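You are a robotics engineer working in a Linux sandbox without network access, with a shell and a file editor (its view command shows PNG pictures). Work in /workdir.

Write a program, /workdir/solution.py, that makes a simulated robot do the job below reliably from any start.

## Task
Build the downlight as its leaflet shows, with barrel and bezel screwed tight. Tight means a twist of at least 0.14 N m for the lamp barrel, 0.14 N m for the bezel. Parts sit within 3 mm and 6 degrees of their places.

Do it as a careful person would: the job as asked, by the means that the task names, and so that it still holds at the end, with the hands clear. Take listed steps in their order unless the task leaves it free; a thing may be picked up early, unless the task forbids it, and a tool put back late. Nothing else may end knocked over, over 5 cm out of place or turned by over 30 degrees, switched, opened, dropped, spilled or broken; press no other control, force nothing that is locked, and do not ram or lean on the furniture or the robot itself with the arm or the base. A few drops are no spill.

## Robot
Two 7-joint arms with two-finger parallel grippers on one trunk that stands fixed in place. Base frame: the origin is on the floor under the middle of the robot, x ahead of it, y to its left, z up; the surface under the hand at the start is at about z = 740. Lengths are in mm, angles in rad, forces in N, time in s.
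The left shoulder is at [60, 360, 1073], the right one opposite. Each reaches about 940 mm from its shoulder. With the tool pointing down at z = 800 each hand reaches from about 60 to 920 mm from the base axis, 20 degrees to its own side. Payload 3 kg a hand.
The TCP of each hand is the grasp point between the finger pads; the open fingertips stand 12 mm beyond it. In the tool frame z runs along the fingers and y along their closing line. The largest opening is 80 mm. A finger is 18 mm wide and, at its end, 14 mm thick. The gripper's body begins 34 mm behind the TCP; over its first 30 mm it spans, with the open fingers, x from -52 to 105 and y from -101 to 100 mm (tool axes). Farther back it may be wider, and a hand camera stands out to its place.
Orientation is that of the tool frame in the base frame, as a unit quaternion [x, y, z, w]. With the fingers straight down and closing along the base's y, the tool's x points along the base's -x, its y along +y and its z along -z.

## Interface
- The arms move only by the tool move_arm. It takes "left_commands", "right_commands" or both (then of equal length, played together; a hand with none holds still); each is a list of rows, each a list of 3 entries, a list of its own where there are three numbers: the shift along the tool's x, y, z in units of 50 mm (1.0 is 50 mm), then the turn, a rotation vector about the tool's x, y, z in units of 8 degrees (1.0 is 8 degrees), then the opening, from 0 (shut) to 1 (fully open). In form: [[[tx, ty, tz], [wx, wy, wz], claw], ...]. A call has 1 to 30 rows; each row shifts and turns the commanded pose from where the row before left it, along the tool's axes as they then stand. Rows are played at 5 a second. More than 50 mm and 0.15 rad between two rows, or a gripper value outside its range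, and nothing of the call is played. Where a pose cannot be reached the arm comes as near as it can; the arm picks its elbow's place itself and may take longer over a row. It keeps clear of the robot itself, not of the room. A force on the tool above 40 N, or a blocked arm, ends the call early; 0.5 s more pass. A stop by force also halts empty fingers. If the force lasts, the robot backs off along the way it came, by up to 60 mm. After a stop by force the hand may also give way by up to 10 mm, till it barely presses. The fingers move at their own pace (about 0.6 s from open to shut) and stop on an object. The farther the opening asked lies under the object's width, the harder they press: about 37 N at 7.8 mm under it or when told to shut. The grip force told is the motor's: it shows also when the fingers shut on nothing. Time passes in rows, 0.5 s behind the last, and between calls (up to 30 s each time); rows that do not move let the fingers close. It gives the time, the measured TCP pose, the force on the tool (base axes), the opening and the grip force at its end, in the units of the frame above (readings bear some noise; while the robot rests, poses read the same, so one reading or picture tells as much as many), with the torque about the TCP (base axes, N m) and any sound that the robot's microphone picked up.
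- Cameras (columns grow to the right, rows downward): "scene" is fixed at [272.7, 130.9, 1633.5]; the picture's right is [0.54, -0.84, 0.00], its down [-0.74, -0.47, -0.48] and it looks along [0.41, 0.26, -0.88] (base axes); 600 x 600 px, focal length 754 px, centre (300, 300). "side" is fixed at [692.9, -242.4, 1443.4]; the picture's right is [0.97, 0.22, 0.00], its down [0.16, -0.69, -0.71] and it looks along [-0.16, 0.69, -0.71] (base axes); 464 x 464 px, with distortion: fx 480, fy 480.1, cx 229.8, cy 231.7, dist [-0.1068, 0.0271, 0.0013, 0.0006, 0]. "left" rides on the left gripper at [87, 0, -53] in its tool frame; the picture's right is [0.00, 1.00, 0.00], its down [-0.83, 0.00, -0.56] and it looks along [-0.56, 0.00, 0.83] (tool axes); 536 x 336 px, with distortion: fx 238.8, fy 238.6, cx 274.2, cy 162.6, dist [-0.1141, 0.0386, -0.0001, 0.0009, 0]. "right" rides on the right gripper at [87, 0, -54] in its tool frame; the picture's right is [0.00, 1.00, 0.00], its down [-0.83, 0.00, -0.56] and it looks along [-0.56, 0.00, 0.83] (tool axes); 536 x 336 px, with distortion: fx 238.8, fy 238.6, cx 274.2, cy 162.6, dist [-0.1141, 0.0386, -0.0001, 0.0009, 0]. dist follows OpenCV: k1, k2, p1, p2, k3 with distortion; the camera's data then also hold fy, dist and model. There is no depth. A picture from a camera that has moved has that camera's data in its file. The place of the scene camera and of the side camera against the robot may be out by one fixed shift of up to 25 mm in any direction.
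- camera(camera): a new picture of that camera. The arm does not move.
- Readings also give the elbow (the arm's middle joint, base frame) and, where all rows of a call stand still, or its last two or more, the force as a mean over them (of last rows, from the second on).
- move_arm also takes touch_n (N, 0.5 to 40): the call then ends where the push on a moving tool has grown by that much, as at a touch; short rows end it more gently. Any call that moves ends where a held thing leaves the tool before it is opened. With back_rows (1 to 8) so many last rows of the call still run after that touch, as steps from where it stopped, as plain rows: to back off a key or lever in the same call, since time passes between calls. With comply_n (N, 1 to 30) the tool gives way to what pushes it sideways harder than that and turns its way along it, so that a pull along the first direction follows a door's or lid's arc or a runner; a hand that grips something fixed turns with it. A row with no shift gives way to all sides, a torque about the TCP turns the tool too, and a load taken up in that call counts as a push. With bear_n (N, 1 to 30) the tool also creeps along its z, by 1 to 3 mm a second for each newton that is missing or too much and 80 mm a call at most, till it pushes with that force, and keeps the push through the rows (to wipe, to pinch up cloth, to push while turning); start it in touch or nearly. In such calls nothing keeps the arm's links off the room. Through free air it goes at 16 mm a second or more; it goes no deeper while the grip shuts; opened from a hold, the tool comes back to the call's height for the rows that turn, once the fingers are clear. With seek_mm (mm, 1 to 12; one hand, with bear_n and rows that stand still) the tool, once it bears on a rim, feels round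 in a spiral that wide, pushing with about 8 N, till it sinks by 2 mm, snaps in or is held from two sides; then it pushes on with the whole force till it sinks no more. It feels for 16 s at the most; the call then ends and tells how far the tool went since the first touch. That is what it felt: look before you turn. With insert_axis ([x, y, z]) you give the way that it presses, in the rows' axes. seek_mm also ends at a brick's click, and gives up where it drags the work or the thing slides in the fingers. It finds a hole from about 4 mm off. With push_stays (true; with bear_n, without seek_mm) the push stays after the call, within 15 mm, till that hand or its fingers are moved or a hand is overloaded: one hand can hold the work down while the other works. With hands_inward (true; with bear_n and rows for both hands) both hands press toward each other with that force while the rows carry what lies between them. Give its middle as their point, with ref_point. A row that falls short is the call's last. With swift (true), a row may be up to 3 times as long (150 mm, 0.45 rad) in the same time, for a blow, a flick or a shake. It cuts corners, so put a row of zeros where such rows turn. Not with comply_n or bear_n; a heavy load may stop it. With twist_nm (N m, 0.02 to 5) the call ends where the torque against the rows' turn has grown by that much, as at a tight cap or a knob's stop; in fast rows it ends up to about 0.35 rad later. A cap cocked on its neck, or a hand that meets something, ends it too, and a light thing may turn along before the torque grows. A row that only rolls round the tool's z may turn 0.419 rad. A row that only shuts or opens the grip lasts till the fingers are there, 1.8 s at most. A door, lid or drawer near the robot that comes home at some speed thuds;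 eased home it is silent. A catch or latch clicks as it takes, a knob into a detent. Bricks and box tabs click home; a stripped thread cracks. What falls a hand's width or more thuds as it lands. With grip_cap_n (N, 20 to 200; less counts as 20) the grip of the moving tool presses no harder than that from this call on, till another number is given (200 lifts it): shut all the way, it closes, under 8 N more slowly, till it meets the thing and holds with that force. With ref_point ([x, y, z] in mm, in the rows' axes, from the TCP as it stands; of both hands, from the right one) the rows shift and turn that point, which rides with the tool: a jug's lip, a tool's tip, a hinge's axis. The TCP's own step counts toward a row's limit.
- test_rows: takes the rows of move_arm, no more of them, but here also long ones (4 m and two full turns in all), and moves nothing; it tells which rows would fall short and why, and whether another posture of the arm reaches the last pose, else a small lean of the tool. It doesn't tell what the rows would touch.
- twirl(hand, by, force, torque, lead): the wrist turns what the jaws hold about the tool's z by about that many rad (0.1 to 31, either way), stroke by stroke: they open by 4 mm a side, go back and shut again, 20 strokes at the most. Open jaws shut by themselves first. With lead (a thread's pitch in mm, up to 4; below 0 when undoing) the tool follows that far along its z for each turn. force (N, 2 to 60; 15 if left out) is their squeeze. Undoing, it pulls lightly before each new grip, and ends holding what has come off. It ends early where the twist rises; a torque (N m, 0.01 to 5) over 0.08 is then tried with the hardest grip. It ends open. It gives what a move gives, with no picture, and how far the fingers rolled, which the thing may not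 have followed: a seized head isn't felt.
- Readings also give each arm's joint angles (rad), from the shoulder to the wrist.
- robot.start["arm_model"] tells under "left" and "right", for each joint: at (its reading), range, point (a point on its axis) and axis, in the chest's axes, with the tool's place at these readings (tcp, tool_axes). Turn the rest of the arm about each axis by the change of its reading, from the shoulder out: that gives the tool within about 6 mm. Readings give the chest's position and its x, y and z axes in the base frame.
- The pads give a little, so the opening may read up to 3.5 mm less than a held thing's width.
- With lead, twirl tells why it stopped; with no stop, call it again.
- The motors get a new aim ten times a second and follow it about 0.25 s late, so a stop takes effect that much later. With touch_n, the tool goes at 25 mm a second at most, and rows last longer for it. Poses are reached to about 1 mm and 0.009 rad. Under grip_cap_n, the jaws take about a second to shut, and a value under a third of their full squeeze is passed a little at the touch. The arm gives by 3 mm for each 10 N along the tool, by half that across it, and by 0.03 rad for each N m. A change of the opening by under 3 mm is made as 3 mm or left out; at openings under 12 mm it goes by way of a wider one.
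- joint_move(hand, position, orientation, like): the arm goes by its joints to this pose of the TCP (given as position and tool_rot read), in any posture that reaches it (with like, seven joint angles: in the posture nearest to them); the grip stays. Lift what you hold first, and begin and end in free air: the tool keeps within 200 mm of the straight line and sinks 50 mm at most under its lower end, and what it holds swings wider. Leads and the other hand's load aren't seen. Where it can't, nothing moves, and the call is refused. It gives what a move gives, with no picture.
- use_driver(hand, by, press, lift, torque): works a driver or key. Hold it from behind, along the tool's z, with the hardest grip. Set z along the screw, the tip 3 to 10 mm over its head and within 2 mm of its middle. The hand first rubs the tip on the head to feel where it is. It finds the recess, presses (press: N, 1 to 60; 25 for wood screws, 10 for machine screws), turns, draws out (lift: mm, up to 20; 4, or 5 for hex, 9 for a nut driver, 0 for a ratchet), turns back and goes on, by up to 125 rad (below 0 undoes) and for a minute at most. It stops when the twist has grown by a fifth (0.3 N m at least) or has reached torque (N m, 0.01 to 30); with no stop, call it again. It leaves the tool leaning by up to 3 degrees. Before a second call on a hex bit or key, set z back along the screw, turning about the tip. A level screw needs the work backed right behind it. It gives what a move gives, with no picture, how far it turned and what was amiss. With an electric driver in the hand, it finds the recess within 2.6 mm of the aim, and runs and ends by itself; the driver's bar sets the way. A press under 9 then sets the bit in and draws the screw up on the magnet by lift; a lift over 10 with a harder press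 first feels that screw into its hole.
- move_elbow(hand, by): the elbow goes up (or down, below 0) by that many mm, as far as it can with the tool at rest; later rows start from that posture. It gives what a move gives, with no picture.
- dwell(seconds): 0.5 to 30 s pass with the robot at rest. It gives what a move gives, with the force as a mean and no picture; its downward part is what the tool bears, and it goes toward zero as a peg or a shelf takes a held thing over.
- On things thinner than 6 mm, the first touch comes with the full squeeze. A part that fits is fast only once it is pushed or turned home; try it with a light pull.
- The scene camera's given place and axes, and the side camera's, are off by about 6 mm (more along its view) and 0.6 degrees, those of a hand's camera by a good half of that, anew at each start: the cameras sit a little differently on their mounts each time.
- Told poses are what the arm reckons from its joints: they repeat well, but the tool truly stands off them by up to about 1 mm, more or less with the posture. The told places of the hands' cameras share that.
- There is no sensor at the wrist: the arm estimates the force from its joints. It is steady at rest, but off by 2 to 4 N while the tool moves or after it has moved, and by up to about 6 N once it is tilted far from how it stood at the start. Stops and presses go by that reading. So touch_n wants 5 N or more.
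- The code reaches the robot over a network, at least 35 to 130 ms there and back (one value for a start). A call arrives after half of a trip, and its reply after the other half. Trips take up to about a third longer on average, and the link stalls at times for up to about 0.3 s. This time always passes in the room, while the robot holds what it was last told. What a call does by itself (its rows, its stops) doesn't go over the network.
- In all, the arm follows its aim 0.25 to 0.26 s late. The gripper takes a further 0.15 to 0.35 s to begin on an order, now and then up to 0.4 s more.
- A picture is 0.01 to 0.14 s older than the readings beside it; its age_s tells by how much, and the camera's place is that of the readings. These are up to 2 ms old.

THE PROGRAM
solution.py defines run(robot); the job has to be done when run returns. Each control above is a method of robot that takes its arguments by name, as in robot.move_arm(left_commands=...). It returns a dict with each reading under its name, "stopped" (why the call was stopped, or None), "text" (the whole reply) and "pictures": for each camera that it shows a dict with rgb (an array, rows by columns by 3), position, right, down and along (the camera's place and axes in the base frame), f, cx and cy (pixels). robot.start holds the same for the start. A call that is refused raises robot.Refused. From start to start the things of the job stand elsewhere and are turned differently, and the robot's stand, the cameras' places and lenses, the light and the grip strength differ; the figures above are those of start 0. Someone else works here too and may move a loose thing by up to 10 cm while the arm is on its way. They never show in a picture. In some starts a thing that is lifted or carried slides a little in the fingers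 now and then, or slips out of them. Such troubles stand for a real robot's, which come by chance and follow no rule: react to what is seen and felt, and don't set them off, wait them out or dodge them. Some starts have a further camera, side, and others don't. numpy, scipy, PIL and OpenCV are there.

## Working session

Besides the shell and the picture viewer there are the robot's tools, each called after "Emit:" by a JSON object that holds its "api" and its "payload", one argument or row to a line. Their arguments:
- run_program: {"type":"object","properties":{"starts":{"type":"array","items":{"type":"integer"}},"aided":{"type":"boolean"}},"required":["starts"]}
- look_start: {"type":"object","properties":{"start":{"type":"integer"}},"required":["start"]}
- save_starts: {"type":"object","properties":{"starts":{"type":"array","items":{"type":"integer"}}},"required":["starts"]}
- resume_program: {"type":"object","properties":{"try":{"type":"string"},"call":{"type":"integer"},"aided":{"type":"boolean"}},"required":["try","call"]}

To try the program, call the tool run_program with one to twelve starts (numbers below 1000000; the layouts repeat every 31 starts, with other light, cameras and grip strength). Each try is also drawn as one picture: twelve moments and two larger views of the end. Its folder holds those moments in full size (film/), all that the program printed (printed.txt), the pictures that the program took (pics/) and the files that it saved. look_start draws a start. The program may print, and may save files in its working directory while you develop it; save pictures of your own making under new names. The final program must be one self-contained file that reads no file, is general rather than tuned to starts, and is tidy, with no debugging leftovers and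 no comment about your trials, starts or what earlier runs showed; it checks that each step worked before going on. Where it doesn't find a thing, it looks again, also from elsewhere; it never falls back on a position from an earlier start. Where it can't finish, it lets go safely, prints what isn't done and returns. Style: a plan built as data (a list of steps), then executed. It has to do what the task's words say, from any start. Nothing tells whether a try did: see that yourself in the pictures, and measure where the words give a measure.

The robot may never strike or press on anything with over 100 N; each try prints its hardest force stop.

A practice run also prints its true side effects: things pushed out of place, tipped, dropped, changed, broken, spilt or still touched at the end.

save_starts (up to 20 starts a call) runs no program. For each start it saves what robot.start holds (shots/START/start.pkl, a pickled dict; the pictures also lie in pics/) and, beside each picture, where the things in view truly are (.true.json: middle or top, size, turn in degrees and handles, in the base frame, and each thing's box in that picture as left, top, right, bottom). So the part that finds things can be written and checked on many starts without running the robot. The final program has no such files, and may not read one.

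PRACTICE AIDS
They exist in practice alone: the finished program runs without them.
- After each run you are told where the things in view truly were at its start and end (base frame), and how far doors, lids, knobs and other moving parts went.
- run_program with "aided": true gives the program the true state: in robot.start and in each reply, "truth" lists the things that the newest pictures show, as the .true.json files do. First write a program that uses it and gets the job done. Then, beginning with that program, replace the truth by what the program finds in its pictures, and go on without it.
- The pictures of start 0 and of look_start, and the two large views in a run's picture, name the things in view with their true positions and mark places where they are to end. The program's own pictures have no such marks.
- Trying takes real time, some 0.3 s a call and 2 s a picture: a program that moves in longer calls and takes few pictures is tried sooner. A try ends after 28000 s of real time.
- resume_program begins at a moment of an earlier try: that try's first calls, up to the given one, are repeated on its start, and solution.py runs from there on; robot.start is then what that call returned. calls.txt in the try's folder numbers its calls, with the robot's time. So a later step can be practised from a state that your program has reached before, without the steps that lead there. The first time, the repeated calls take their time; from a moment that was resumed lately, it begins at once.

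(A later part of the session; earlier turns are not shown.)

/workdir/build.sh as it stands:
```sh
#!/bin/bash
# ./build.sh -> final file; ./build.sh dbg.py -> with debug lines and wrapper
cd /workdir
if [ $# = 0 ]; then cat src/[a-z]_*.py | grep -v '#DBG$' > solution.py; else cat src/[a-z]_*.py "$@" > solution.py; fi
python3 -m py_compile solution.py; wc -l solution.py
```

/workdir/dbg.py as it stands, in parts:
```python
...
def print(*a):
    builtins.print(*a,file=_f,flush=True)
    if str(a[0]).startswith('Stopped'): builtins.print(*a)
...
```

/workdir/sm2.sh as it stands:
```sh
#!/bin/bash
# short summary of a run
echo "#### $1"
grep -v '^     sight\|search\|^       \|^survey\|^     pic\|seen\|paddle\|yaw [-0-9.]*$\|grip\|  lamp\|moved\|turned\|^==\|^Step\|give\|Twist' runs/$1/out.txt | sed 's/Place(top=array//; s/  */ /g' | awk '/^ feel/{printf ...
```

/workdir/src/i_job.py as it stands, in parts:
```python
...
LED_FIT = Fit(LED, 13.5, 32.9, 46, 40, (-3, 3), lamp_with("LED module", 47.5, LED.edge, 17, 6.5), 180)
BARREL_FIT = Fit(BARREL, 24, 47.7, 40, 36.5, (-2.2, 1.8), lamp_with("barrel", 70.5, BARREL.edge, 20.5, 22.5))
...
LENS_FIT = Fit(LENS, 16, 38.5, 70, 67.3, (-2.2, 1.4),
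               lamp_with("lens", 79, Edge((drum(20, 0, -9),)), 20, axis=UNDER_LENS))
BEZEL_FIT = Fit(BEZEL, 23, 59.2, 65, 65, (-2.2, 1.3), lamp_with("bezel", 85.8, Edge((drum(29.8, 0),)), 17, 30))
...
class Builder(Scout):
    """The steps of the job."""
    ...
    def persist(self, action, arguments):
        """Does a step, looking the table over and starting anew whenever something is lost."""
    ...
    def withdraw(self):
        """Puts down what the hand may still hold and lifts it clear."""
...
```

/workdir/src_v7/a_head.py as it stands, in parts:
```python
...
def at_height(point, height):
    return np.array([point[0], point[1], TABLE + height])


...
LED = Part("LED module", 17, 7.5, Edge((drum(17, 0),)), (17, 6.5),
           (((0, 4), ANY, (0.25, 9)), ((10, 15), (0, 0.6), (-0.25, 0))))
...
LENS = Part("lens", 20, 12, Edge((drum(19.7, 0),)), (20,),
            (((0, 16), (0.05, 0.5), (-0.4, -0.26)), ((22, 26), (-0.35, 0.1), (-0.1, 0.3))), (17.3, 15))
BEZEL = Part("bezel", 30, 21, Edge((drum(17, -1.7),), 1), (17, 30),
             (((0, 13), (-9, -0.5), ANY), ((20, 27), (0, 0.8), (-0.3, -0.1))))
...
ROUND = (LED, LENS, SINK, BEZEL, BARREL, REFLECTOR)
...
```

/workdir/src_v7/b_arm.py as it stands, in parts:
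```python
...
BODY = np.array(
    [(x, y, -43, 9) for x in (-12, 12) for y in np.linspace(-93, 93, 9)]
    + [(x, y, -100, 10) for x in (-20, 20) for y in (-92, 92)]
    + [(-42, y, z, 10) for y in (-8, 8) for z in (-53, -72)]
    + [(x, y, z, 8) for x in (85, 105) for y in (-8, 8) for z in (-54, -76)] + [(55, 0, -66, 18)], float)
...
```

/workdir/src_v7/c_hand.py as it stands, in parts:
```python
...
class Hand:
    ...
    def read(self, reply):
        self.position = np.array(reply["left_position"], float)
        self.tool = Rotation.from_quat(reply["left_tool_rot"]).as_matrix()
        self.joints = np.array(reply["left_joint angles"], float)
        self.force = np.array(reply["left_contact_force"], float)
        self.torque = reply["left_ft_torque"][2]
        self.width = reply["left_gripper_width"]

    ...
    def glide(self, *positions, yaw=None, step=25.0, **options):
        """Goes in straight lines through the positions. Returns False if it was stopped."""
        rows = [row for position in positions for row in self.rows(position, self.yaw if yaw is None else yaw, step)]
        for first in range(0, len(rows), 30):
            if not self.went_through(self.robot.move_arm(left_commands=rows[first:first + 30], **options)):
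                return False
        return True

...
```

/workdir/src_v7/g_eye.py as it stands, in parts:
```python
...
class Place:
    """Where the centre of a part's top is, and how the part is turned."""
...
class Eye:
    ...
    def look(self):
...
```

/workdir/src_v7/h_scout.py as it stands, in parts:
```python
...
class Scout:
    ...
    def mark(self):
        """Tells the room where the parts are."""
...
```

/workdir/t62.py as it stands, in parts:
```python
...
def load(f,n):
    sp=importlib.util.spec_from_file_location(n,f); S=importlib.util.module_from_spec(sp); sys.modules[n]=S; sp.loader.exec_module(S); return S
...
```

```bash
cd /workdir && cat src/g_eye.py | sed -n 1,125p; sed -n 540,640p runs/046_start130/calls.txt | cut -c1-150
```

```text
@dataclass
class Place:
    """Where the centre of a part's top is, and how the part is turned."""
    top: np.ndarray
    yaw: float = 0.0
    lie: Lie = LEVEL   # None for a part that may have fallen and has yet to be examined

    def settled(self):
        """Whether a clip is as high as its lie would have it."""
        return abs(self.top[2] - TABLE - self.lie.height) < 3

    def level_pitch(self, yaw, pitch):
        """The hand's pitch at which the part is level, once gripped at this yaw and pitch."""
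        return pitch + self.lie.tilt * np.cos(np.radians(yaw - self.yaw))


class Eye:
    """Takes pictures with the hand's camera and finds parts in them."""

    def __init__(self, hand):
        self.hand = hand
        self.mount = np.zeros(6)   # shared by all views, so that calibrating corrects the earlier ones too
        self.shift = np.zeros(3)
        self.table = None          # the tones of the bare table

    def look(self):
        hand = self.hand
        view = View(hand.robot.camera(camera="left")["pictures"]["left"], hand.position, hand.width, self.mount)
        view.place = view.place - self.shift
        if hand.hold:
            view.hide(hand.hold.corners)
        if self.table is None:
            tones, seen = view.at(grid((580, 320), 100, 4, 0))
            self.table = np.median(tones[seen], 0)
        return view

    def align(self, views):
        """Takes out the fixed shift between the told places of the camera and of the TCP."""
        terms = np.concatenate([np.c_[view.axes, np.eye(3)] for view in views] + [[0.3 * np.eye(6)[5]]])
        levers = np.concatenate([view.place - view.tcp for view in views] + [[0]])
        shift = np.linalg.lstsq(terms, levers, rcond=None)[0][3:]
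        self.shift = self.shift + shift
        for view in views:
            view.place = view.place - shift

    def sightings(self, views, part, guess, span):
        """Each view that shows the part within span of the guess, with the pixel of its top's centre."""
        points = grid(guess, span + 52, 1.5, guess[2] - TABLE)
        found = []
        for view in views:
            score = np.nan_to_num(likeness(view, part, points, self.table), nan=-1) * (apart(points, guess) < span)
            if score.max() > 0.15:
                top, _, share = sight(view, part.edge, points.reshape(-1, 3)[score.argmax()])
                if share > max(0.4, 0.9 - score.max()):
                    found.append((view, view.project(top)))
            print("     sight", part.name, round(score.max(), 2), (round(share, 2), top) if score.max() > .15 else None)  #DBG
        return found

    def locate(self, views, part, guess, span=15):
        """The centre of the part's top near the guess, or None."""
        if part in CLIPS:
            points = grid(guess, span + 20, 0.4, guess[2] - TABLE)
            found = [(view, view.project(patch.mean(0))) for view in views
                     for patch in paddles(view, points, self.table) if apart(patch.mean(0), guess) < span]
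        else:
            found = self.sightings(views, part, guess, span)
        return adjust([(guess, found)])[0] if found else None

    def place_of(self, views, part, guess):
        """Where a part near the guess is and how it lies, or None."""
        if part in CLIPS:
            paddle = self.locate(views, part, guess, 22)
            return None if paddle is None else Place(paddle, *clip_pose(views, paddle, self.table))
        found = self.sightings(views, part, guess, 22)
        top = adjust([(guess, found)])[0]
        foot_up = part.foot and sharpness(views, top, part.foot[0]) > 1.5 * sharpness(views, top, part.foot[1])
        print("   upright?", len(found), len(views), top - guess, [round(sharpness(views, top, r), 3) for r in part.foot])  #DBG
        if len(found) > len(views) / 2 and abs(top[2] - guess[2]) < 2 and not foot_up:
            return Place(at_height(top, part.top))
        place = Place(*drum_pose(views, part, top, self.table))
        return place if apart(place.top, guess) < 45 else None

    def search(self, views, part, room, taken):
        """Where on the table the views agree best on the part, away from the taken places, or None."""
        points = room.area(350, 1.5, part.top)
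        scores = np.array([likeness(view, part, points, self.table) for view in views])
        seen = np.isfinite(scores)
        peaks = ndimage.maximum_filter(np.nan_to_num(scores, nan=-9), (1, 9, 9))
        agreed = ndimage.uniform_filter((peaks * seen).sum(0) / (seen.sum(0) + 0.3), 5) * room.on_table(points)
        for place in taken:
            agreed[apart(points, place) < 35] = 0
        print("   search", part.name, round(agreed.max(), 2), points.reshape(-1, 3)[agreed.argmax()])  #DBG
        return points.reshape(-1, 3)[agreed.argmax()] if agreed.max() > 0.4 else None

    def search_stray(self, views, room):
        """Where something that the room does not know of hides the table, or None."""
        points = room.area(350, 3, 14)
        looks = [view.at(points) for view in views]
        hidden = sum(seen & ~is_bare(tones - self.table) for tones, seen in looks)
        share = hidden / (sum(seen for _, seen in looks) + 0.3) * room.on_table(points)
        for name in room.posts:
            share[share > 0] *= room.gap(points[share > 0], [name]) > 3
        bulk = ndimage.gaussian_filter(share ** 2, 3.5)
        print("   stray", round(bulk.max(), 2), points.reshape(-1, 3)[bulk.argmax()])  #DBG
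        return points.reshape(-1, 3)[bulk.argmax()] if bulk.max() > 0.45 else None

    def search_paddles(self, views, room):
        """The middles of the paddles on the table, those that most views agree on first."""
        points = room.area(350, 1.5, 15)
        seen = [(view, patch.mean(0)) for view in views for patch in paddles(view, points, self.table)]
        seen, found = [(view, spot) for view, spot in seen if room.on_table(spot)], []
        while seen:
            guesses = [view.place + (spot - view.place) * (view.place[2] - TABLE - height) / (view.place[2] - spot[2])
                       for view, spot in seen for height in (15, 5, 25, 10, 20, 30)]
            near = np.array([[np.linalg.norm(view.project(guess) - view.project(spot)) for view, spot in seen]
                             for guess in guesses])
            best = (8 - near).clip(0).sum(1).argmax()
            agreeing = [(view, view.project(spot)) for (view, spot), miss in zip(seen, near[best]) if miss < 8]
            found.append(adjust([(guesses[best], agreeing)])[0])
            print("   paddle at", found[-1], len(agreeing))  #DBG
            seen = [sighting for sighting, miss in zip(seen, near[best]) if miss >= 8]
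        return found
540 560.5 s move_arm
541 561.6 s move_arm
542 563.5 s joint_move
543 563.6 s camera
544 564.6 s joint_move
545 564.7 s camera
546 565.9 s move_arm
547 567.6 s joint_move
548 567.6 s camera
549 569.0 s move_arm
550 570.0 s move_arm
551 570.7 s move_arm
552 572.1 s move_arm
553 573.5 s move_arm
554 574.8 s move_arm
555 576.2 s move_arm
556 577.3 s move_arm
557 578.3 s move_arm
558 579.9 s joint_move
559 581.5 s joint_move
560 583.1 s joint_move
561 583.1 s camera
562 584.6 s move_arm
563 585.5 s move_arm
564 586.3 s move_arm
565 587.6 s move_arm
566 589.1 s move_arm
567 590.6 s move_arm
568 591.9 s move_arm
569 592.9 s move_arm
570 593.8 s move_arm
571 595.4 s joint_move
572 597.1 s joint_move
573 598.7 s joint_move
574 598.7 s camera
575 600.2 s move_arm
576 601.1 s move_arm
577 601.9 s move_arm
578 603.2 s move_arm
579 604.6 s move_arm
580 605.9 s move_arm
581 607.3 s move_arm
582 608.2 s move_arm
583 609.2 s move_arm
584 610.8 s joint_move
585 612.4 s joint_move
586 614.0 s joint_move
587 614.1 s camera
588 615.5 s move_arm
589 616.4 s move_arm
590 617.2 s move_arm
591 618.5 s move_arm
592 619.9 s move_arm
593 621.2 s move_arm
594 622.6 s move_arm
595 623.8 s move_arm
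596 624.7 s move_arm
597 626.3 s joint_move
598 627.9 s joint_move
599 629.5 s joint_move
600 629.6 s camera
601 631.0 s move_arm
602 631.9 s move_arm
603 632.7 s move_arm
604 634.0 s move_arm
605 635.4 s move_arm
606 636.9 s move_arm
607 638.2 s move_arm
608 639.2 s move_arm
609 640.1 s move_arm
610 641.7 s joint_move
611 643.3 s joint_move
612 645.0 s joint_move
613 645.0 s camera
614 646.4 s move_arm
615 647.4 s move_arm
616 648.1 s move_arm
617 649.5 s move_arm
618 650.9 s move_arm
619 652.2 s move_arm
620 653.6 s move_arm
621 654.5 s move_arm
622 655.5 s move_arm
623 657.1 s joint_move
624 658.7 s joint_move
625 660.3 s joint_move
626 660.4 s camera
627 661.8 s move_arm
628 662.7 s move_arm
629 663.5 s move_arm
630 664.8 s move_arm
631 666.3 s move_arm
632 667.7 s move_arm
633 669.0 s move_arm
634 670.0 s move_arm
635 670.9 s move_arm
636 672.5 s joint_move
637 674.2 s joint_move
638 675.8 s joint_move
639 675.8 s camera
640 677.3 s move_arm
```

```bash
cd /workdir && cat > exp_dump.py <<'EOF'


_put_on = Builder.put_on


def _dumping(self, fit):
    if fit in (BEZEL_FIT, BARREL_FIT):
        self.hand.glide(self.hand.aim)
        L = lambda a: np.asarray(a).tolist()
        state = dict(call=_n[0], mount=L(self.eye.mount), shift=L(self.eye.shift), table=L(self.eye.table),
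                     room=(float(self.room.wall), float(self.room.back), float(self.room.front), L(self.room.planes)),
                     posts={k: L(v) for k, v in self.room.posts.items() if isinstance(k, str)},
                     lamp=(L(self.lamp.top), float(self.lamp.yaw)), creep=L(self.creep), yaw=float(self.hand.yaw),
                     places={p.name: L(v.top) for p, v in self.places.items()},
                     start={k: self.hand.robot.start[k] for k in ("arm_model", "chest position", "chest axes")})
        pickle.dump(state, open(f"state_{fit.part.name}.pkl", "wb"))
    return _put_on(self, fit)


PLAN = [(w, _dumping if a is _put_on else a, *r) for w, a, *r in PLAN]
EOF
sed -i 's/if fit in (BEZEL_FIT, BARREL_FIT)/if fit is BEZEL_FIT or fit is BARREL_FIT/' exp_dump.py; ./build.sh exp_dump.py dbg.py
```

```text
1772 solution.py
```

Emit:
{"api": "run_program", "payload": {
  "starts": [130,124],
  "aided": true
}}

```text
start 130: the program ran to its end; ended at 1331 s after 1413 calls; force stops 0; side effects: none; picture: runs/055_start130/film.png
truly, at the start (base frame, mm): heat sink middle [659.0, 207.0, 763.0], turned 32.0 degrees; led module middle [583.0, 387.0, 744.0], turned -53.0 degrees; spring clip middle [807.0, 320.0, 754.0], turned -120.0 degrees; spring clip middle [845.0, 386.0, 754.0], turned 60.0 degrees; reflector middle [642.0, 67.0, 750.0], turned 177.0 degrees; frosted lens middle [835.0, 81.0, 746.0], turned -151.0 degrees; lamp barrel middle [707.0, 332.0, 757.0], turned -127.0 degrees; bezel middle [788.0, 164.0, 750.0], turned 170.0 degrees; blue plug middle [588.0, -22.0, 746.0], turned 90.0 degrees; red plug middle [640.0, -22.0, 746.0], turned 90.0 degrees; green plug middle [692.0, -22.0, 746.0],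 turned 90.0 degrees
truly, at the end (base frame, mm): heat sink middle [651.0, 217.0, 763.0], turned -164.0 degrees; led module middle [650.0, 217.0, 784.0], turned -164.0 degrees; spring clip middle [606.0, 204.0, 762.0], turned -164.0 degrees; spring clip middle [695.0, 230.0, 762.0], turned 16.0 degrees; reflector middle [650.0, 218.0, 800.0], turned 77.0 degrees; frosted lens middle [651.0, 218.0, 813.0], turned 106.0 degrees; lamp barrel middle [651.0, 217.0, 789.0], turned 37.0 degrees; bezel middle [651.0, 217.0, 811.0], turned 72.0 degrees; clip holder middle [826.0, 353.0, 748.0], turned -120.0 degrees; red plug middle [640.0, -22.0, 746.0], turned 90.0 degrees; green plug middle [692.0, -22.0, 746.0], turned 90.0 degrees; blue plug middle [588.0, -22.0, 746.0], turned 90.0 degrees; yellow plug middle [744.0, -22.0, 746.0], turned 90.0 degrees; downlight leaflet middle [1021.0, 229.0, 873.0], turned -91.0 degrees

start 124: the program ran to its end; ended at 827 s after 759 calls; force stops 0; side effects: none; picture: runs/055_start124/film.png
truly, at the start (base frame, mm): heat sink middle [665.0, 473.0, 763.0], turned 162.0 degrees; led module middle [472.0, 288.0, 744.0], turned 71.0 degrees; spring clip middle [652.0, 325.0, 754.0], turned -87.0 degrees; spring clip middle [649.0, 402.0, 754.0], turned 93.0 degrees; reflector middle [666.0, 232.0, 750.0], turned 140.0 degrees; frosted lens middle [565.0, 97.0, 746.0], turned -16.0 degrees; lamp barrel middle [508.0, 489.0, 757.0], turned 157.0 degrees; bezel middle [575.0, 291.0, 750.0], turned 90.0 degrees; blue plug middle [388.0, -22.0, 746.0], turned 90.0 degrees; red plug middle [440.0, -22.0, 746.0], turned 90.0 degrees; green plug middle [492.0, -22.0, 746.0], turned 90.0 degrees;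 yellow plug middle [544.0, -22.0, 746.0], turned 90.0 degrees; clip holder middle [651.0, 363.0, 748.0], turned -87.0 degrees
truly, at the end (base frame, mm): heat sink middle [425.0, 354.0, 763.0], turned 175.0 degrees; led module middle [425.0, 354.0, 784.0], turned 173.0 degrees; spring clip middle [471.0, 349.0, 762.0], turned -5.0 degrees; spring clip middle [379.0, 358.0, 762.0], turned 175.0 degrees; reflector middle [425.0, 354.0, 800.0], turned -13.0 degrees; frosted lens middle [425.0, 354.0, 813.0], turned -169.0 degrees; lamp barrel middle [425.0, 354.0, 789.0], turned 153.0 degrees; bezel middle [425.0, 354.0, 811.0], turned -63.0 degrees; clip holder middle [651.0, 363.0, 748.0], turned -88.0 degrees; downlight leaflet middle [832.0, 265.0, 873.0], turned -91.0 degrees; red plug middle [440.0, -22.0, 746.0], turned 90.0 degrees; blue plug middle [388.0, -22.0, 746.0], turned 90.0 degrees; brown mailer left inner wall middle [493.0, -577.0, 741.0], turned to 0.0 degrees (shut 90.0, open 0.0); green plug middle [492.0, -22.0, 746.0], turned 90.0 degrees; socket lid middle [672.0, -555.0, 794.0], turned to -0.0 degrees (shut 0.0, open 115.0); yellow plug middle [544.0, -22.0, 746.0], turned 90.0 degrees
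truly, parts that move: socket lid turns from 0 (shut) to 115 (open) degrees: -0 at the start, -0 to -0 on the way, -0 at the end; brown mailer left inner wall turns from 90 (shut) to 0 (open) degrees: 0 at the start, 0 to 0 on the way, 0 at the end
```

```bash
cd /workdir && ./sm2.sh 055_start130; ./sm2.sh 055_start124; ls runs/055_start130
```

```text
#### 055_start130
room 548.0 928.0 528.0
mount heat sink [ 3.45 2.94 0.53 0.78 -0.01 -0.27] [-0.53 0.67 -0.22] 6 [0.3 0.67 0.69 0.36 0.18 0.27]
site [27.0, 22.0, 37.0, 39.0, 19.0, 22.0] (array([658., 208., 780.]), 90) 20.0

take first clip [61. 0. -0.5] put {0.0,0.0:9.7}{-0.9,0.0:9.4}{0.9,0.0:10.5}{-1.8,0.0:-5.5}{1.8,0.0:9.5}{0.0,-0.9:9.6}{0.0,0.9:9.4}{-0.9,-0.9:9.6}{-0.9,0.9:-4.9}{0.9,-0.9:9.7}{0.9,0.9:9.8}{-2.7,0.0:-6.0}{2.7,0.0:9.7}{-1.8,-0.9:-5.2}lay down [598. 283. 740.] [-15. 0. -0.5]
 Looking again: the first clip does not go on as it is held.
 lies [599.7 283.08 748.81] [2.79 3.65 2.76 2.6 3.11] (165, Lie(height=7.7, tilt=16, roll=0))
examined first clip ([599.7 , 283.08, 748.81]), yaw=165, lie=Lie(height=7.7, tilt=16, roll=0))

take first clip [-15. 0. -0.5] put {0.0,0.0:10.7}{-0.9,0.0:10.7}{0.9,0.0:10.7}{-1.8,0.0:-5.4}{1.8,0.0:10.8}{0.0,-0.9:11.5}{0.0,0.9:10.6}{-0.9,-0.9:11.4}{-0.9,0.9:10.9}{0.9,-0.9:10.6}{0.9,0.9:10.5}{-2.7,0.0:-5.3}{2.7,0.0:11.3}{-1.8,-0.9:-4.4}{-1.8,0.9:-4.7}lay down [598. 283. 740.] [150. -16. -0.9]
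 Looking again: the first clip does not go on as it is held.
 lies [597.06 283.47 748.57] [2.68 3.52 2.6 2.6 3.2 ] (-30, Lie(height=7.7, tilt=16, roll=0))
examined first clip ([597.06, 283.47, 748.57]), yaw=-30, lie=Lie(height=7.7, tilt=16, roll=0))

take first clip [-30. 0. -0.5] put {0.0,0.0:0.7} lies [850.27 393.45 761.75] [3.24 2.4 1.78 2.03 2.45] (60, Lie(height=20, tilt=0, roll=0))
examined second clip ([850.27, 393.45, 761.75]), yaw=60, lie=Lie(height=20, tilt=0, roll=0))

take second clip [60. 10. -0.5] put {0.0,0.0:1.8}
take LED module [ 0. 0. -0.5] put {0.0,0.0:6.2}{-0.9,0.0:6.3}{0.9,0.0:7.1}{0.0,-0.9:6.3}{0.0,0.9:6.4}{-0.9,-0.9:6.5}{-0.9,0.9:6.4}{0.9,-0.9:6.5}{0.9,0.9:7.0}{-1.8,0.0:6.4}{1.8,0.0:6.3}{-1.8,-0.9:6.3}{-1.8,0.9:6.4}{1.8,-0.9:-0.3}
take barrel [15. 0. -0.5] put {0.0,0.0:3.3}{-0.9,0.0:3.2}{0.9,0.0:-0.1}
screw [60. 0. -0.5] 69.9 69.4 68.9 68.4 68.0 67.3 67.1 66.7 66.2 66.0 65.8 T25:0.201/38 
take reflector [15. 0. -0.5] put {0.0,0.0:13.6}{-0.9,0.0:12.4}{0.9,0.0:-0.0}
take lens [-60. 20. -0.5]  travel gap 12.0 None [836.42 80.66 857. -60. 20. -0.5 ]
put <s-0.2 0.28><s8.8 0.45>{0.0,0.0:-9.0}<s8.8 0.34>{-0.9,0.0:-6.7}<s8.6 0.36>{0.9,0.0:-6.1}<s8.6 0.35>{0.0,-0.9:-5.9}lay down [698. 358. 740.] [-60. 20. -0.5]
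 Looking again: the lens does not go on as it is held.
 upright? 3 3 [-0.24 -0.28 0.01] [0.003, 0.003]
examined lens ([697.74, 358.6 , 752. ]), yaw=0.0, lie=Lie(height=20, tilt=0, roll=0))

take lens [15. 0. -0.5] put {0.0,0.0:-0.2} axis [0.99 0.06 0. ] 0.85

take bezel [30. 0. -0.5]  axis [ 0.77 -0.09 0. ] 0.89
put {0.0,0.0:-0.8}
screw [60. 0. -0.5] 85.0 84.5 84.1 83.5 82.9 82.6 82.0 81.8 81.6 81.5 81.0 80.9 T25:0.194/36 The downlight is built.

#### 055_start124
room 544.0 734.0416666666666 328.0
mount LED module [-0.37 -1.9 0.44 0.42 -0.63 0.36] [ 0.57 0.47 -0.52] 6 [0.53 0.27 0.22 0.17 0.31 0.18]
site [-74.0, -74.0, -74.0, -74.0, -74.0, -74.0] (array([434.04, 374. , 780. ]), 60) 20.0

take heat sink [90. 0. -0.5] 
take first clip [-88. 0. -0.5] put {0.0,0.0:9.9}{-0.9,0.0:10.1}{0.9,0.0:9.6}{-1.8,0.0:9.6}{1.8,0.0:-0.2}
take second clip [-87. 0. -0.5] put {0.0,0.0:-0.4}
take LED module [-30. -10. -0.5] put {0.0,0.0:0.6}
take barrel [90. 20. -0.5] put {0.0,0.0:-0.2}
screw [60. 0. -0.5] 69.4 68.8 68.2 68.0 67.4 66.9 66.5 66.5 66.0 65.6 65.1 65.4 T25:0.242/39 
take reflector [-15. 0. -0.5] put {0.0,0.0:-1.4}
take lens [ 0. 0. -0.5]  Looking again: the lens is not where it was.

take lens [30. 0. -0.5] put {0.0,0.0:-0.4} axis [-0.66 0.03 0. ] 0.84

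take bezel [ 0. 0. -0.5]  axis [-0.02 0.37 0. ] 0.98
put {0.0,0.0:-0.3}
screw [60. 0. -0.5] 84.6 84.0 83.6 83.2 82.7 82.2 81.7 81.4 81.2 81.0 80.7 80.4 80.5 T25:0.228/43 The downlight is built.

calls.pkl
calls.txt
film
film.png
log.pkl
out.txt
pics
printed.txt
solution.py
state_barrel.pkl
state_bezel.pkl
```

```bash
cd /workdir && grep -n '^take\|^put\|   lamp\|  seen\|   grip\|  axis\|^Step\|   yaw\|paddles' runs/055_start130/out.txt | sed 's/Place(top=array//; s/lie=.*//; s/  */ /g' | cut -c1-170; cat src/e_view.py
```

```text
1:Step 1: look the table over.
40:Step 2: calibrate the hand's camera.
87:Step 3: give the heat sink room.
93: lamp [658.8 206.76 781.38] [-0.63 0.27 1.38]
94: yaw 32.8
99: lamp [659. 207.06 781.52] [0.2 0.3 1.52]
100: yaw 32.7
101:Step 4: put the first clip in.
102:take first clip [61. 0. -0.5]
104: seen [0.25 0.05 0. ]
106: seen [0.8 0.48 0. ]
107: grip [ 0.41 -0.69 -0.1 ] 14.2
112: lamp [659.8 207.33 779.63] [ 0.8 0.28 -0.37]
113:put first clip 0 [-147.33 0. -0.5 ] [ 0.38 0. -21.4 ] ([659.8 , 207.33, 780. ]), yaw=32.672104219687, 
331:take first clip [-15. 0. -0.5]
333: seen [-0.34 -0.02 0. ]
335: seen [ 1.5 -0.03 0. ]
336: grip [-0. 0.17 -0.5 ] 14.6
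341: lamp [659.01 206.74 779.64] [-0.43 0.39 -0.36]
342:put first clip 0 [-147.33 -16. -0.5 ] [ -1.1 -0. -24.05] ([659.01, 206.74, 780. ]), yaw=32.672104219687, 
558:take first clip [-30. 0. -0.5]
560: seen [-0.02 -0.24 0. ]
562: seen [ 0.41 -0.14 0. ]
563: grip [ 0.69 -0.45 0.2 ] 14.2
568: lamp [657.43 205.05 780. ] [-0.62 -0.95 0. ]
569:put first clip 0 [32.67 16. -0.5 ] [ 0.62 0. -25.16] ([657.43, 205.05, 780. ]), yaw=32.672104219687, 
590: lamp [657.63 205.09 779.71] [ 0.2 0.04 -0.29]
591: yaw 31.6
592: paddles [array([ 1.26, -0.4 , -0.8 ]), None]
593:Step 5: put the second clip in.
598:take second clip [60. 10. -0.5]
600: seen [-2.08 0.51 0. ]
602: seen [ 2.4 -0.68 0. ]
603: grip [-0.17 -1.64 0.57] 14.4
608: lamp [657.92 205.65 780. ] [0.29 0.56 0. ]
609:put second clip 180 [-148.41 10. -0.5 ] [ 1.51 0. -23.45] ([657.92, 205.65, 780. ]), yaw=31.59374446676405, 
629: lamp [657.31 205.42 780.74] [-0.61 -0.24 0.74]
630: yaw 31.7
631: paddles [array([ 0.96, -0.7 , -0.07]), array([ 0.67, -0.2 , 0.6 ])]
632:Step 6: set the LED module on its pins.
633:take LED module [ 0. 0. -0.5]
636: seen [ 1.65 -2.16 -0. ]
639: seen [1.68 0.42 0. ]
640: grip [0.2 0.13 0.2 ] 33.3
646: lamp [657.71 204.87 778.57] [ 0.39 -0.55 -1.43]
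647:put LED module 0 [84.67 0. -0.5 ] [ -0.19 -0. -13.7 ] ([657.71, 204.87, 780. ]), yaw=31.706118492615502, 
757: lamp [658.91 203.72 790.19] [ 1.2 -1.15 2.69]
758:Step 7: set the barrel on.
759:take barrel [15. 0. -0.5]
762: seen [ 0.07 -1.01 0. ]
765: seen [1.06 0.61 0. ]
766: grip [ 0.5 -0.21 -0.1 ] 47.5
770: lamp [658.5 203.84 787.5 ] [-0.41 0.12 0. ]
771:put barrel 0 [15. 0. -0.5] [ -0.36 0. -23.9 ] ([658.5 , 203.84, 787.5 ]), yaw=31.706118492615502, 
802: lamp [657.65 202.79 811.83] [-0.84 -1.05 1.33]
803:Step 8: screw the barrel tight.
954:Step 9: put the reflector in.
955:take reflector [15. 0. -0.5]
958: seen [0.01 0.98 0. ]
961: seen [ 1.75 -0.12 0. ]
962: grip [-0.39 0.13 0.2 ] 38.1
966: lamp [653.57 221.28 805.8 ] [-0.16 0.45 0. ]
967:put reflector 0 [15. 0. -0.5] [ 0.3 -0. -26.2] ([653.57, 221.28, 805.8 ]), yaw=-66.09143900241679, 
1008: lamp [651.95 220.52 811.59] [-1.62 -0.76 1.59]
1009:Step 10: lay the lens on.
1010:take lens [-60. 20. -0.5]
1014: seen [-1.29 -1.13 0. ]
1017: seen [ 0.37 -0.11 0. ]
1018: grip [ 0.41 -0.03 0.15] 38.2
1022: lamp [652.22 220.96 810. ] [0.27 0.44 0. ]
1023:put lens 0 [-60. 20. -0.5] [ -0.29 -0. -18.5 ] ([652.22, 220.96, 810. ]), yaw=-66.09143900241679, 
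1110:take lens [15. 0. -0.5]
1113: seen [-0.54 0.27 0. ]
1116: seen [2.06 0.04 0. ]
1117: grip [-0.22 -0.29 0.6 ] 38.6
1121: lamp [652.06 220.03 810. ] [-0.62 -0.11 0. ]
1122:put lens 0 [15. 0. -0.5] [ 0.29 0. -16.6 ] ([652.06, 220.03, 810. ]), yaw=-66.20889351781966, 
1138: lamp [650.79 220.31 819.91] [-1.28 0.28 0.91]
1139: axis [0.99 0.06 0. ] 0.85
1140:Step 11: set the bezel on.
1141:take bezel [30. 0. -0.5]
1144: seen [ 0.51 -0.8 0. ]
1147: seen [0.37 0.36 0. ]
1148: grip [-0.22 0.16 -0.1 ] 59.0
1152: lamp [651.18 219.87 819. ] [-0.59 -0.5 0. ]
1153: axis [ 0.77 -0.09 0. ] 0.89
1154:put bezel 0 [30. 0. -0.5] [ 0.11 -0. -22.9 ] ([651.96, 219.78, 819. ]), yaw=-66.20889351781966, 
1169: lamp [651.18 220. 825.5 ] [-0.78 0.23 -0.3 ]
1170:Step 12: screw the bezel tight.
# ---------------------------------------------------------------- seeing

# A finger's outline with a margin: z in the tool frame, inner and outer y from its pad.
FINGER_OUTLINE = np.array([(17, -3, 18), (-8, -3, 22), (-25, -3, 34), (-45, -12, 40)])


class View:
    """A picture of the hand's camera.

    mount holds how that camera is off its told place: a shift (mm) and a turn (0.01 rad) along its own axes."""

    def __init__(self, picture, tcp, opening, mount):
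        self.tcp, self.mount = tcp, mount
        self.place = np.array(picture["position"], float)
        self.axes = Rotation.from_matrix(np.array([picture[key] for key in ("right", "down", "along")]).T).as_matrix()
        self.focal = np.array([picture["f"], picture.get("fy", picture["f"])])
        self.centre = np.array([picture["cx"], picture["cy"]])
        self.distortion = picture.get("dist", np.zeros(5))
        self.rgb = picture["rgb"].astype(np.float32)
        red, green, blue = np.log(cv2.GaussianBlur(self.rgb, (0, 0), 0.6) + 6).transpose(2, 0, 1)
        self.tones = np.dstack([(red + green + blue) / 3, red - blue, green - (red + blue) / 2])
        self.clear = np.ones(red.shape, np.float32)
        self.clear[[0, -1]] = self.clear[:, [0, -1]] = 0
        for side in (-1, 1):
            for low, high in ((0, 1), (1, 2), (2, 3)):
                self.hide([(x, side * (opening / 2 + y), z) for z, *ys in FINGER_OUTLINE[[low, high]] for y in ys
                           for x in (-12, 12)])

    def hide(self, corners):
        """Marks what a solid with these corners in the tool frame covers."""
        pixels = self.pixels((np.array(corners, float) - CAMERA) @ CAMERA_AXES)
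        cv2.fillConvexPoly(self.clear, cv2.convexHull(pixels.round().astype(np.int32)), 0)

    def pixels(self, seen):
        """The pixels of points that are given along the camera's own axes."""
        depth = np.maximum(seen[..., 2], 0.55 * np.hypot(seen[..., 0], seen[..., 1]) + 1e-6)
        x, y = seen[..., 0] / depth, seen[..., 1] / depth
        k1, k2, p1, p2, k3 = self.distortion
        r = x * x + y * y
        gain = 1 + r * (k1 + r * (k2 + r * k3))
        bent = [x * gain + 2 * p1 * x * y + p2 * (r + 2 * x * x), y * gain + p1 * (r + 2 * y * y) + 2 * p2 * x * y]
        return np.stack(bent, -1) * self.focal + self.centre

    def project(self, points):
        seen = (points - self.place) @ self.axes - self.mount[:3]
        return self.pixels(seen @ cv2.Rodrigues(self.mount[3:] / 100)[0])

    def sample(self, image, pixels, smooth=cv2.INTER_LINEAR):
        return cv2.remap(image, pixels.astype(np.float32), None, smooth)

    def at(self, points):
        """Lightness, warmth and greenness at a grid of points, and where they can be seen."""
        pixels = self.project(points)
        return self.sample(self.tones, pixels), self.sample(self.clear, pixels) > 0.99
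```

```bash
cd /workdir && cat > mkexp.py <<'EOF'
"""mkexp.py RUN part  -> exp_res.py: resume template with the state embedded; BODY appended from argv[3]"""
import sys,pickle
st=pickle.load(open(f'runs/{sys.argv[1]}/state_{sys.argv[2]}.pkl','rb'))
print('call',st['call'])
open('exp_res.py','w').write(f'''

STATE = {st!r}


def restore(robot, ring):
    robot.start.update(STATE["start"])
    b = Builder(robot)
    b.hand.opening = b.hand.width
    b.hand.yaw += 360 * round((STATE["yaw"] - b.hand.yaw) / 360)
    b.eye.mount[:] = STATE["mount"]
    b.eye.shift, b.eye.table = np.array(STATE["shift"]), np.array(STATE["table"], np.float32)
    b.room.wall, b.room.back, b.room.front = STATE["room"][:3]
    b.room.planes = np.array(STATE["room"][3])
    b.room.posts = {{k: np.array(v).reshape(-1, 4) for k, v in STATE["posts"].items()}}
    b.lamp, b.creep = Place(np.array(STATE["lamp"][0]), STATE["lamp"][1]), np.array(STATE["creep"])
    b.places = {{p: Place(np.array(STATE["places"][p.name])) for p in ROUND if p.name in STATE["places"]}}
    b.to_fit, b.filled, b.calibrated = list(b.places), [0, 180], True
    b.crown = LENS_FIT.crown if ring is BEZEL else LED_FIT.crown
    b.offered = LENS if ring is BEZEL else LED
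    b.mark()
    return b

'''+open(sys.argv[3]).read())
EOF
cat > body_stuck.py <<'EOF'

def run(robot):
    b = restore(robot, BEZEL)
    hand, T = b.hand, {}

    def say(tag):
        b.eye.look()
        T.update({t["name"]: t for t in _log[-1]["truth"]})
        off = np.subtract(T["bezel"]["centre"], T["heat sink"]["centre"])
        builtins.print(tag, "%d,%d,%d" % tuple(off), f't{T["bezel"]["tilt"]}', end=" | ")

    b.eye.look()
    b.lamp.top = at_height(b.lamp.top, 85)
    b.to_fit, b.places, b.crown = [], {}, BEZEL_FIT.crown
    hand.glide(at_height(hand.aim, 190))
    say("start")
    b.lamp.top = at_height(T["bezel"]["centre"], 85.8)
    b.lamp.yaw = T["heat sink"]["yaw"]
    b.mark()
    centre = b.centre

    def spy(*a):
        say("before")
        centre(*a)
        say("after")
    b.centre = spy
    b.persist(Builder.screw, (BEZEL_FIT, 25, 81.3))
    b.withdraw()
EOF
python3 mkexp.py 055_start130 bezel body_stuck.py && ./build.sh exp_res.py dbg.py
```

```text
call 1210
1803 solution.py
```

Emit:
{"api": "resume_program", "payload": {
  "try": "046_start130",
  "call": 561,
  "aided": true
}}

```text
start 130: the program ran to its end; ended at 815 s after 212 calls; force stops 0; side effects: none; picture: runs/056_start130/film.png
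truly, at the start (base frame, mm): heat sink middle [659.0, 207.0, 763.0], turned 32.0 degrees; led module middle [583.0, 387.0, 744.0], turned -53.0 degrees; spring clip middle [807.0, 320.0, 754.0], turned -120.0 degrees; spring clip middle [845.0, 386.0, 754.0], turned 60.0 degrees; reflector middle [642.0, 67.0, 750.0], turned 177.0 degrees; frosted lens middle [835.0, 81.0, 746.0], turned -151.0 degrees; lamp barrel middle [707.0, 332.0, 757.0], turned -127.0 degrees; bezel middle [788.0, 164.0, 750.0], turned 170.0 degrees; blue plug middle [588.0, -22.0, 746.0], turned 90.0 degrees; red plug middle [640.0, -22.0, 746.0], turned 90.0 degrees; green plug middle [692.0, -22.0, 746.0], turned 90.0 degrees
truly, at the end (base frame, mm): heat sink middle [642.0, 239.0, 763.0], turned 99.0 degrees; spring clip middle [635.0, 285.0, 762.0], turned 99.0 degrees; spring clip middle [649.0, 193.0, 762.0], turned -81.0 degrees; frosted lens middle [643.0, 240.0, 813.0], turned -2.0 degrees; lamp barrel middle [642.0, 239.0, 789.0], turned -62.0 degrees; bezel middle [642.0, 239.0, 811.0], turned -67.0 degrees; clip holder middle [827.0, 354.0, 748.0], turned -120.0 degrees; red plug middle [640.0, -22.0, 746.0], turned 90.0 degrees; green plug middle [692.0, -22.0, 746.0], turned 90.0 degrees; blue plug middle [588.0, -22.0, 746.0], turned 90.0 degrees; yellow plug middle [744.0, -22.0, 746.0], turned 90.0 degrees; downlight leaflet middle [1021.0, 229.0, 873.0], turned -91.0 degrees
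start 2,2,53 t3 | before 4,0,53 t6 | after 0,0,52 t0 |
```

```bash
cd /workdir && ./sm2.sh 056_start130; cat > body_off.py <<'EOF'

OFF = np.array([2.8, 0, 0])


def run(robot):
    b = restore(robot, BEZEL)
    hand, T = b.hand, {}

    def say(tag):
        b.eye.look()
        T.update({t["name"]: t for t in _log[-1]["truth"]})
        off = np.subtract(T["bezel"]["centre"], T["heat sink"]["centre"])
        builtins.print(tag, "%d,%d,%d" % tuple(off), f't{T["bezel"]["tilt"]}', end=" | ")

    goal = b.goal
    b.goal = lambda *a: goal(*a) + OFF
    b.persist(Builder.put_on, (BEZEL_FIT,))
    say("set")
    centre = b.centre

    def spy(*a):
        say("before")
        centre(*a)
        say("after")
    b.centre = spy
    b.persist(Builder.screw, (BEZEL_FIT, 25, 81.3))
    say("end")
    b.withdraw()
EOF
python3 mkexp.py 055_start124 bezel body_off.py && ./build.sh exp_res.py dbg.py
```

```text
#### 056_start130

screw [60. 0. -0.5] 86.6  Centring the bezel.
 off [ 3.86 0.32 -2. ]
84.8 84.5 83.9 83.5 83.1 82.4 82.0 81.6 81.5 81.2 81.1 81.0 T25:0.198/36 
call 547
1803 solution.py
```

Emit:
{"api": "resume_program", "payload": {
  "try": "055_start124",
  "call": 547,
  "aided": true
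}}

```text
start 124: the program ran to its end; ended at 869 s after 249 calls; force stops 0; side effects: none; picture: runs/057_start124/film.png
truly, at the start (base frame, mm): heat sink middle [665.0, 473.0, 763.0], turned 162.0 degrees; led module middle [472.0, 288.0, 744.0], turned 71.0 degrees; spring clip middle [652.0, 325.0, 754.0], turned -87.0 degrees; spring clip middle [649.0, 402.0, 754.0], turned 93.0 degrees; reflector middle [666.0, 232.0, 750.0], turned 140.0 degrees; frosted lens middle [565.0, 97.0, 746.0], turned -16.0 degrees; lamp barrel middle [508.0, 489.0, 757.0], turned 157.0 degrees; bezel middle [575.0, 291.0, 750.0], turned 90.0 degrees; blue plug middle [388.0, -22.0, 746.0], turned 90.0 degrees; red plug middle [440.0, -22.0, 746.0], turned 90.0 degrees; green plug middle [492.0, -22.0, 746.0], turned 90.0 degrees; yellow plug middle [544.0, -22.0, 746.0], turned 90.0 degrees; clip holder middle [651.0, 363.0, 748.0], turned -87.0 degrees
truly, at the end (base frame, mm): heat sink middle [439.0, 360.0, 763.0], turned 142.0 degrees; led module middle [439.0, 360.0, 784.0], turned 141.0 degrees; spring clip middle [476.0, 332.0, 762.0], turned -38.0 degrees; spring clip middle [402.0, 389.0, 762.0], turned 142.0 degrees; reflector middle [439.0, 361.0, 800.0], turned -47.0 degrees; frosted lens middle [438.0, 362.0, 813.0], turned 156.0 degrees; lamp barrel middle [439.0, 360.0, 789.0], turned 121.0 degrees; bezel middle [439.0, 360.0, 811.0], turned -118.0 degrees; clip holder middle [651.0, 363.0, 748.0], turned -88.0 degrees; downlight leaflet middle [832.0, 265.0, 873.0], turned -91.0 degrees; brown mailer left inner wall middle [493.0, -577.0, 741.0], turned to 0.0 degrees (shut 90.0, open 0.0); red plug middle [440.0,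 -22.0, 746.0], turned 90.0 degrees; socket lid middle [672.0, -555.0, 794.0], turned to -0.0 degrees (shut 0.0, open 115.0); green plug middle [492.0, -22.0, 746.0], turned 90.0 degrees; blue plug middle [388.0, -22.0, 746.0], turned 90.0 degrees
truly, parts that move: socket lid turns from 0 (shut) to 115 (open) degrees: -0 at the start, -0 to -0 on the way, -0 at the end; brown mailer left inner wall turns from 90 (shut) to 0 (open) degrees: 0 at the start, 0 to 0 on the way, 0 at the end
set 3,0,53 t3 | before 0,-3,53 t2 | after 0,0,52 t0 | end 0,0,48 t0 |
```

```bash
cd /workdir && ./sm2.sh 057_start124; sed -i 's/^OFF = .*/OFF = np.array([-2.6, 2.6, 0])/' body_off.py; python3 mkexp.py 055_start124 bezel body_off.py && ./build.sh exp_res.py dbg.py
```

```text
#### 057_start124

take bezel [ 0. 0. -0.5]  axis [0.14 0.35 0. ] 0.98
put <s0.4 0.29>{0.0,0.0:-0.1}
screw [60. 0. -0.5] 86.2  Centring the bezel.
 off [-0.68 -3.12 -2. ]
84.7 84.2 83.3 83.1 82.7 82.1 82.0 81.6 81.3 81.2 80.7 80.5 80.5 T25:0.269/37 
call 547
1803 solution.py
```

Emit:
{"api": "resume_program", "payload": {
  "try": "055_start124",
  "call": 547,
  "aided": true
}}

```text
start 124: the program ran to its end; ended at 837 s after 227 calls; force stops 0; side effects: none; picture: runs/058_start124/film.png
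truly, at the start (base frame, mm): heat sink middle [665.0, 473.0, 763.0], turned 162.0 degrees; led module middle [472.0, 288.0, 744.0], turned 71.0 degrees; spring clip middle [652.0, 325.0, 754.0], turned -87.0 degrees; spring clip middle [649.0, 402.0, 754.0], turned 93.0 degrees; reflector middle [666.0, 232.0, 750.0], turned 140.0 degrees; frosted lens middle [565.0, 97.0, 746.0], turned -16.0 degrees; lamp barrel middle [508.0, 489.0, 757.0], turned 157.0 degrees; bezel middle [575.0, 291.0, 750.0], turned 90.0 degrees; blue plug middle [388.0, -22.0, 746.0], turned 90.0 degrees; red plug middle [440.0, -22.0, 746.0], turned 90.0 degrees; green plug middle [492.0, -22.0, 746.0], turned 90.0 degrees; yellow plug middle [544.0, -22.0, 746.0], turned 90.0 degrees; clip holder middle [651.0, 363.0, 748.0], turned -87.0 degrees
truly, at the end (base frame, mm): heat sink middle [421.0, 355.0, 763.0], turned -177.0 degrees; spring clip middle [467.0, 356.0, 762.0], turned 3.0 degrees; spring clip middle [374.0, 352.0, 762.0], turned -177.0 degrees; reflector middle [421.0, 355.0, 800.0], turned -5.0 degrees; frosted lens middle [422.0, 355.0, 813.0], turned -161.0 degrees; lamp barrel middle [421.0, 355.0, 789.0], turned 161.0 degrees; bezel middle [421.0, 355.0, 811.0], turned -58.0 degrees; clip holder middle [651.0, 363.0, 748.0], turned -88.0 degrees; downlight leaflet middle [832.0, 265.0, 873.0], turned -91.0 degrees; red plug middle [440.0, -22.0, 746.0], turned 90.0 degrees; blue plug middle [388.0, -22.0, 746.0], turned 90.0 degrees; green plug middle [492.0, -22.0, 746.0], turned 90.0 degrees; brown mailer left inner wall middle [493.0, -577.0, 741.0], turned to 0.0 degrees (shut 90.0, open 0.0); socket lid middle [672.0, -555.0, 794.0], turned to -0.0 degrees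 (shut 0.0, open 115.0); yellow plug middle [544.0, -22.0, 746.0], turned 90.0 degrees
truly, parts that move: brown mailer left inner wall turns from 90 (shut) to 0 (open) degrees: 0 at the start, 0 to 0 on the way, 0 at the end; socket lid turns from 0 (shut) to 115 (open) degrees: -0 at the start, -0 to -0 on the way, -0 at the end
set -3,0,53 t2 | end 0,0,48 t0 |
```

```bash
cd /workdir && ./sm2.sh 058_start124; sed -i 's/^OFF = .*/OFF = np.array([0.5, -3.8, 0])/' body_off.py; python3 mkexp.py 055_start124 bezel body_off.py && ./build.sh exp_res.py dbg.py
```

```text
#### 058_start124

take bezel [ 0. 0. -0.5]  axis [0.01 0.39 0. ] 0.98
put  STOP move_arm stopped in row 1 (left hand): the force on the tool changed by as much as was asked; the commanded pose now lies on the row's line, as far along as the too
<s-2.0 0.39>{0.0,0.0:2.7}<s-1.4 0.36>{-0.9,0.0:0.9}
screw [45. 0. -0.5] 84.8 84.2 83.6 83.1 82.8 82.0 81.9 81.5 81.3 81.3 80.8 80.6 80.7 80.7 T25:0.237/36 
call 547
1803 solution.py
```

Emit:
{"api": "resume_program", "payload": {
  "try": "055_start124",
  "call": 547,
  "aided": true
}}

```text
start 124: the program ran to its end; ended at 863 s after 241 calls; force stops 0; side effects: none; picture: runs/059_start124/film.png
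truly, at the start (base frame, mm): heat sink middle [665.0, 473.0, 763.0], turned 162.0 degrees; led module middle [472.0, 288.0, 744.0], turned 71.0 degrees; spring clip middle [652.0, 325.0, 754.0], turned -87.0 degrees; spring clip middle [649.0, 402.0, 754.0], turned 93.0 degrees; reflector middle [666.0, 232.0, 750.0], turned 140.0 degrees; frosted lens middle [565.0, 97.0, 746.0], turned -16.0 degrees; lamp barrel middle [508.0, 489.0, 757.0], turned 157.0 degrees; bezel middle [575.0, 291.0, 750.0], turned 90.0 degrees; blue plug middle [388.0, -22.0, 746.0], turned 90.0 degrees; red plug middle [440.0, -22.0, 746.0], turned 90.0 degrees; green plug middle [492.0, -22.0, 746.0], turned 90.0 degrees; yellow plug middle [544.0, -22.0, 746.0], turned 90.0 degrees; clip holder middle [651.0, 363.0, 748.0], turned -87.0 degrees
truly, at the end (base frame, mm): heat sink middle [435.0, 357.0, 763.0], turned 151.0 degrees; spring clip middle [476.0, 334.0, 762.0], turned -29.0 degrees; spring clip middle [395.0, 380.0, 762.0], turned 151.0 degrees; reflector middle [436.0, 356.0, 800.0], turned -39.0 degrees; frosted lens middle [436.0, 356.0, 813.0], turned 161.0 degrees; lamp barrel middle [435.0, 357.0, 789.0], turned 129.0 degrees; bezel middle [435.0, 357.0, 811.0], turned -109.0 degrees; clip holder middle [651.0, 363.0, 748.0], turned -88.0 degrees; downlight leaflet middle [832.0, 265.0, 873.0], turned -91.0 degrees; red plug middle [440.0, -22.0, 746.0], turned 90.0 degrees; brown mailer left inner wall middle [493.0, -577.0, 741.0], turned to 0.0 degrees (shut 90.0, open 0.0); green plug middle [492.0, -22.0, 746.0], turned 90.0 degrees; blue plug middle [388.0, -22.0, 746.0], turned 90.0 degrees; socket lid middle [672.0, -555.0, 794.0], turned to -0.0 degrees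 (shut 0.0, open 115.0); yellow plug middle [544.0, -22.0, 746.0], turned 90.0 degrees
truly, parts that move: brown mailer left inner wall turns from 90 (shut) to 0 (open) degrees: 0 at the start, 0 to 0 on the way, 0 at the end; socket lid turns from 0 (shut) to 115 (open) degrees: -0 at the start, -0 to -0 on the way, -0 at the end
set 0,-5,53 t6 | before -4,-1,53 t1 | after 0,0,52 t0 | end 0,0,48 t0 |
```

```bash
cd /workdir && ./build.sh && awk 'length>120' solution.py; python3 lint.py | grep -v shadows; grep -c DBG solution.py; cp solution.py final_060.py
```

```text
1689 solution.py
once: ['numpy', 'run']
0
```

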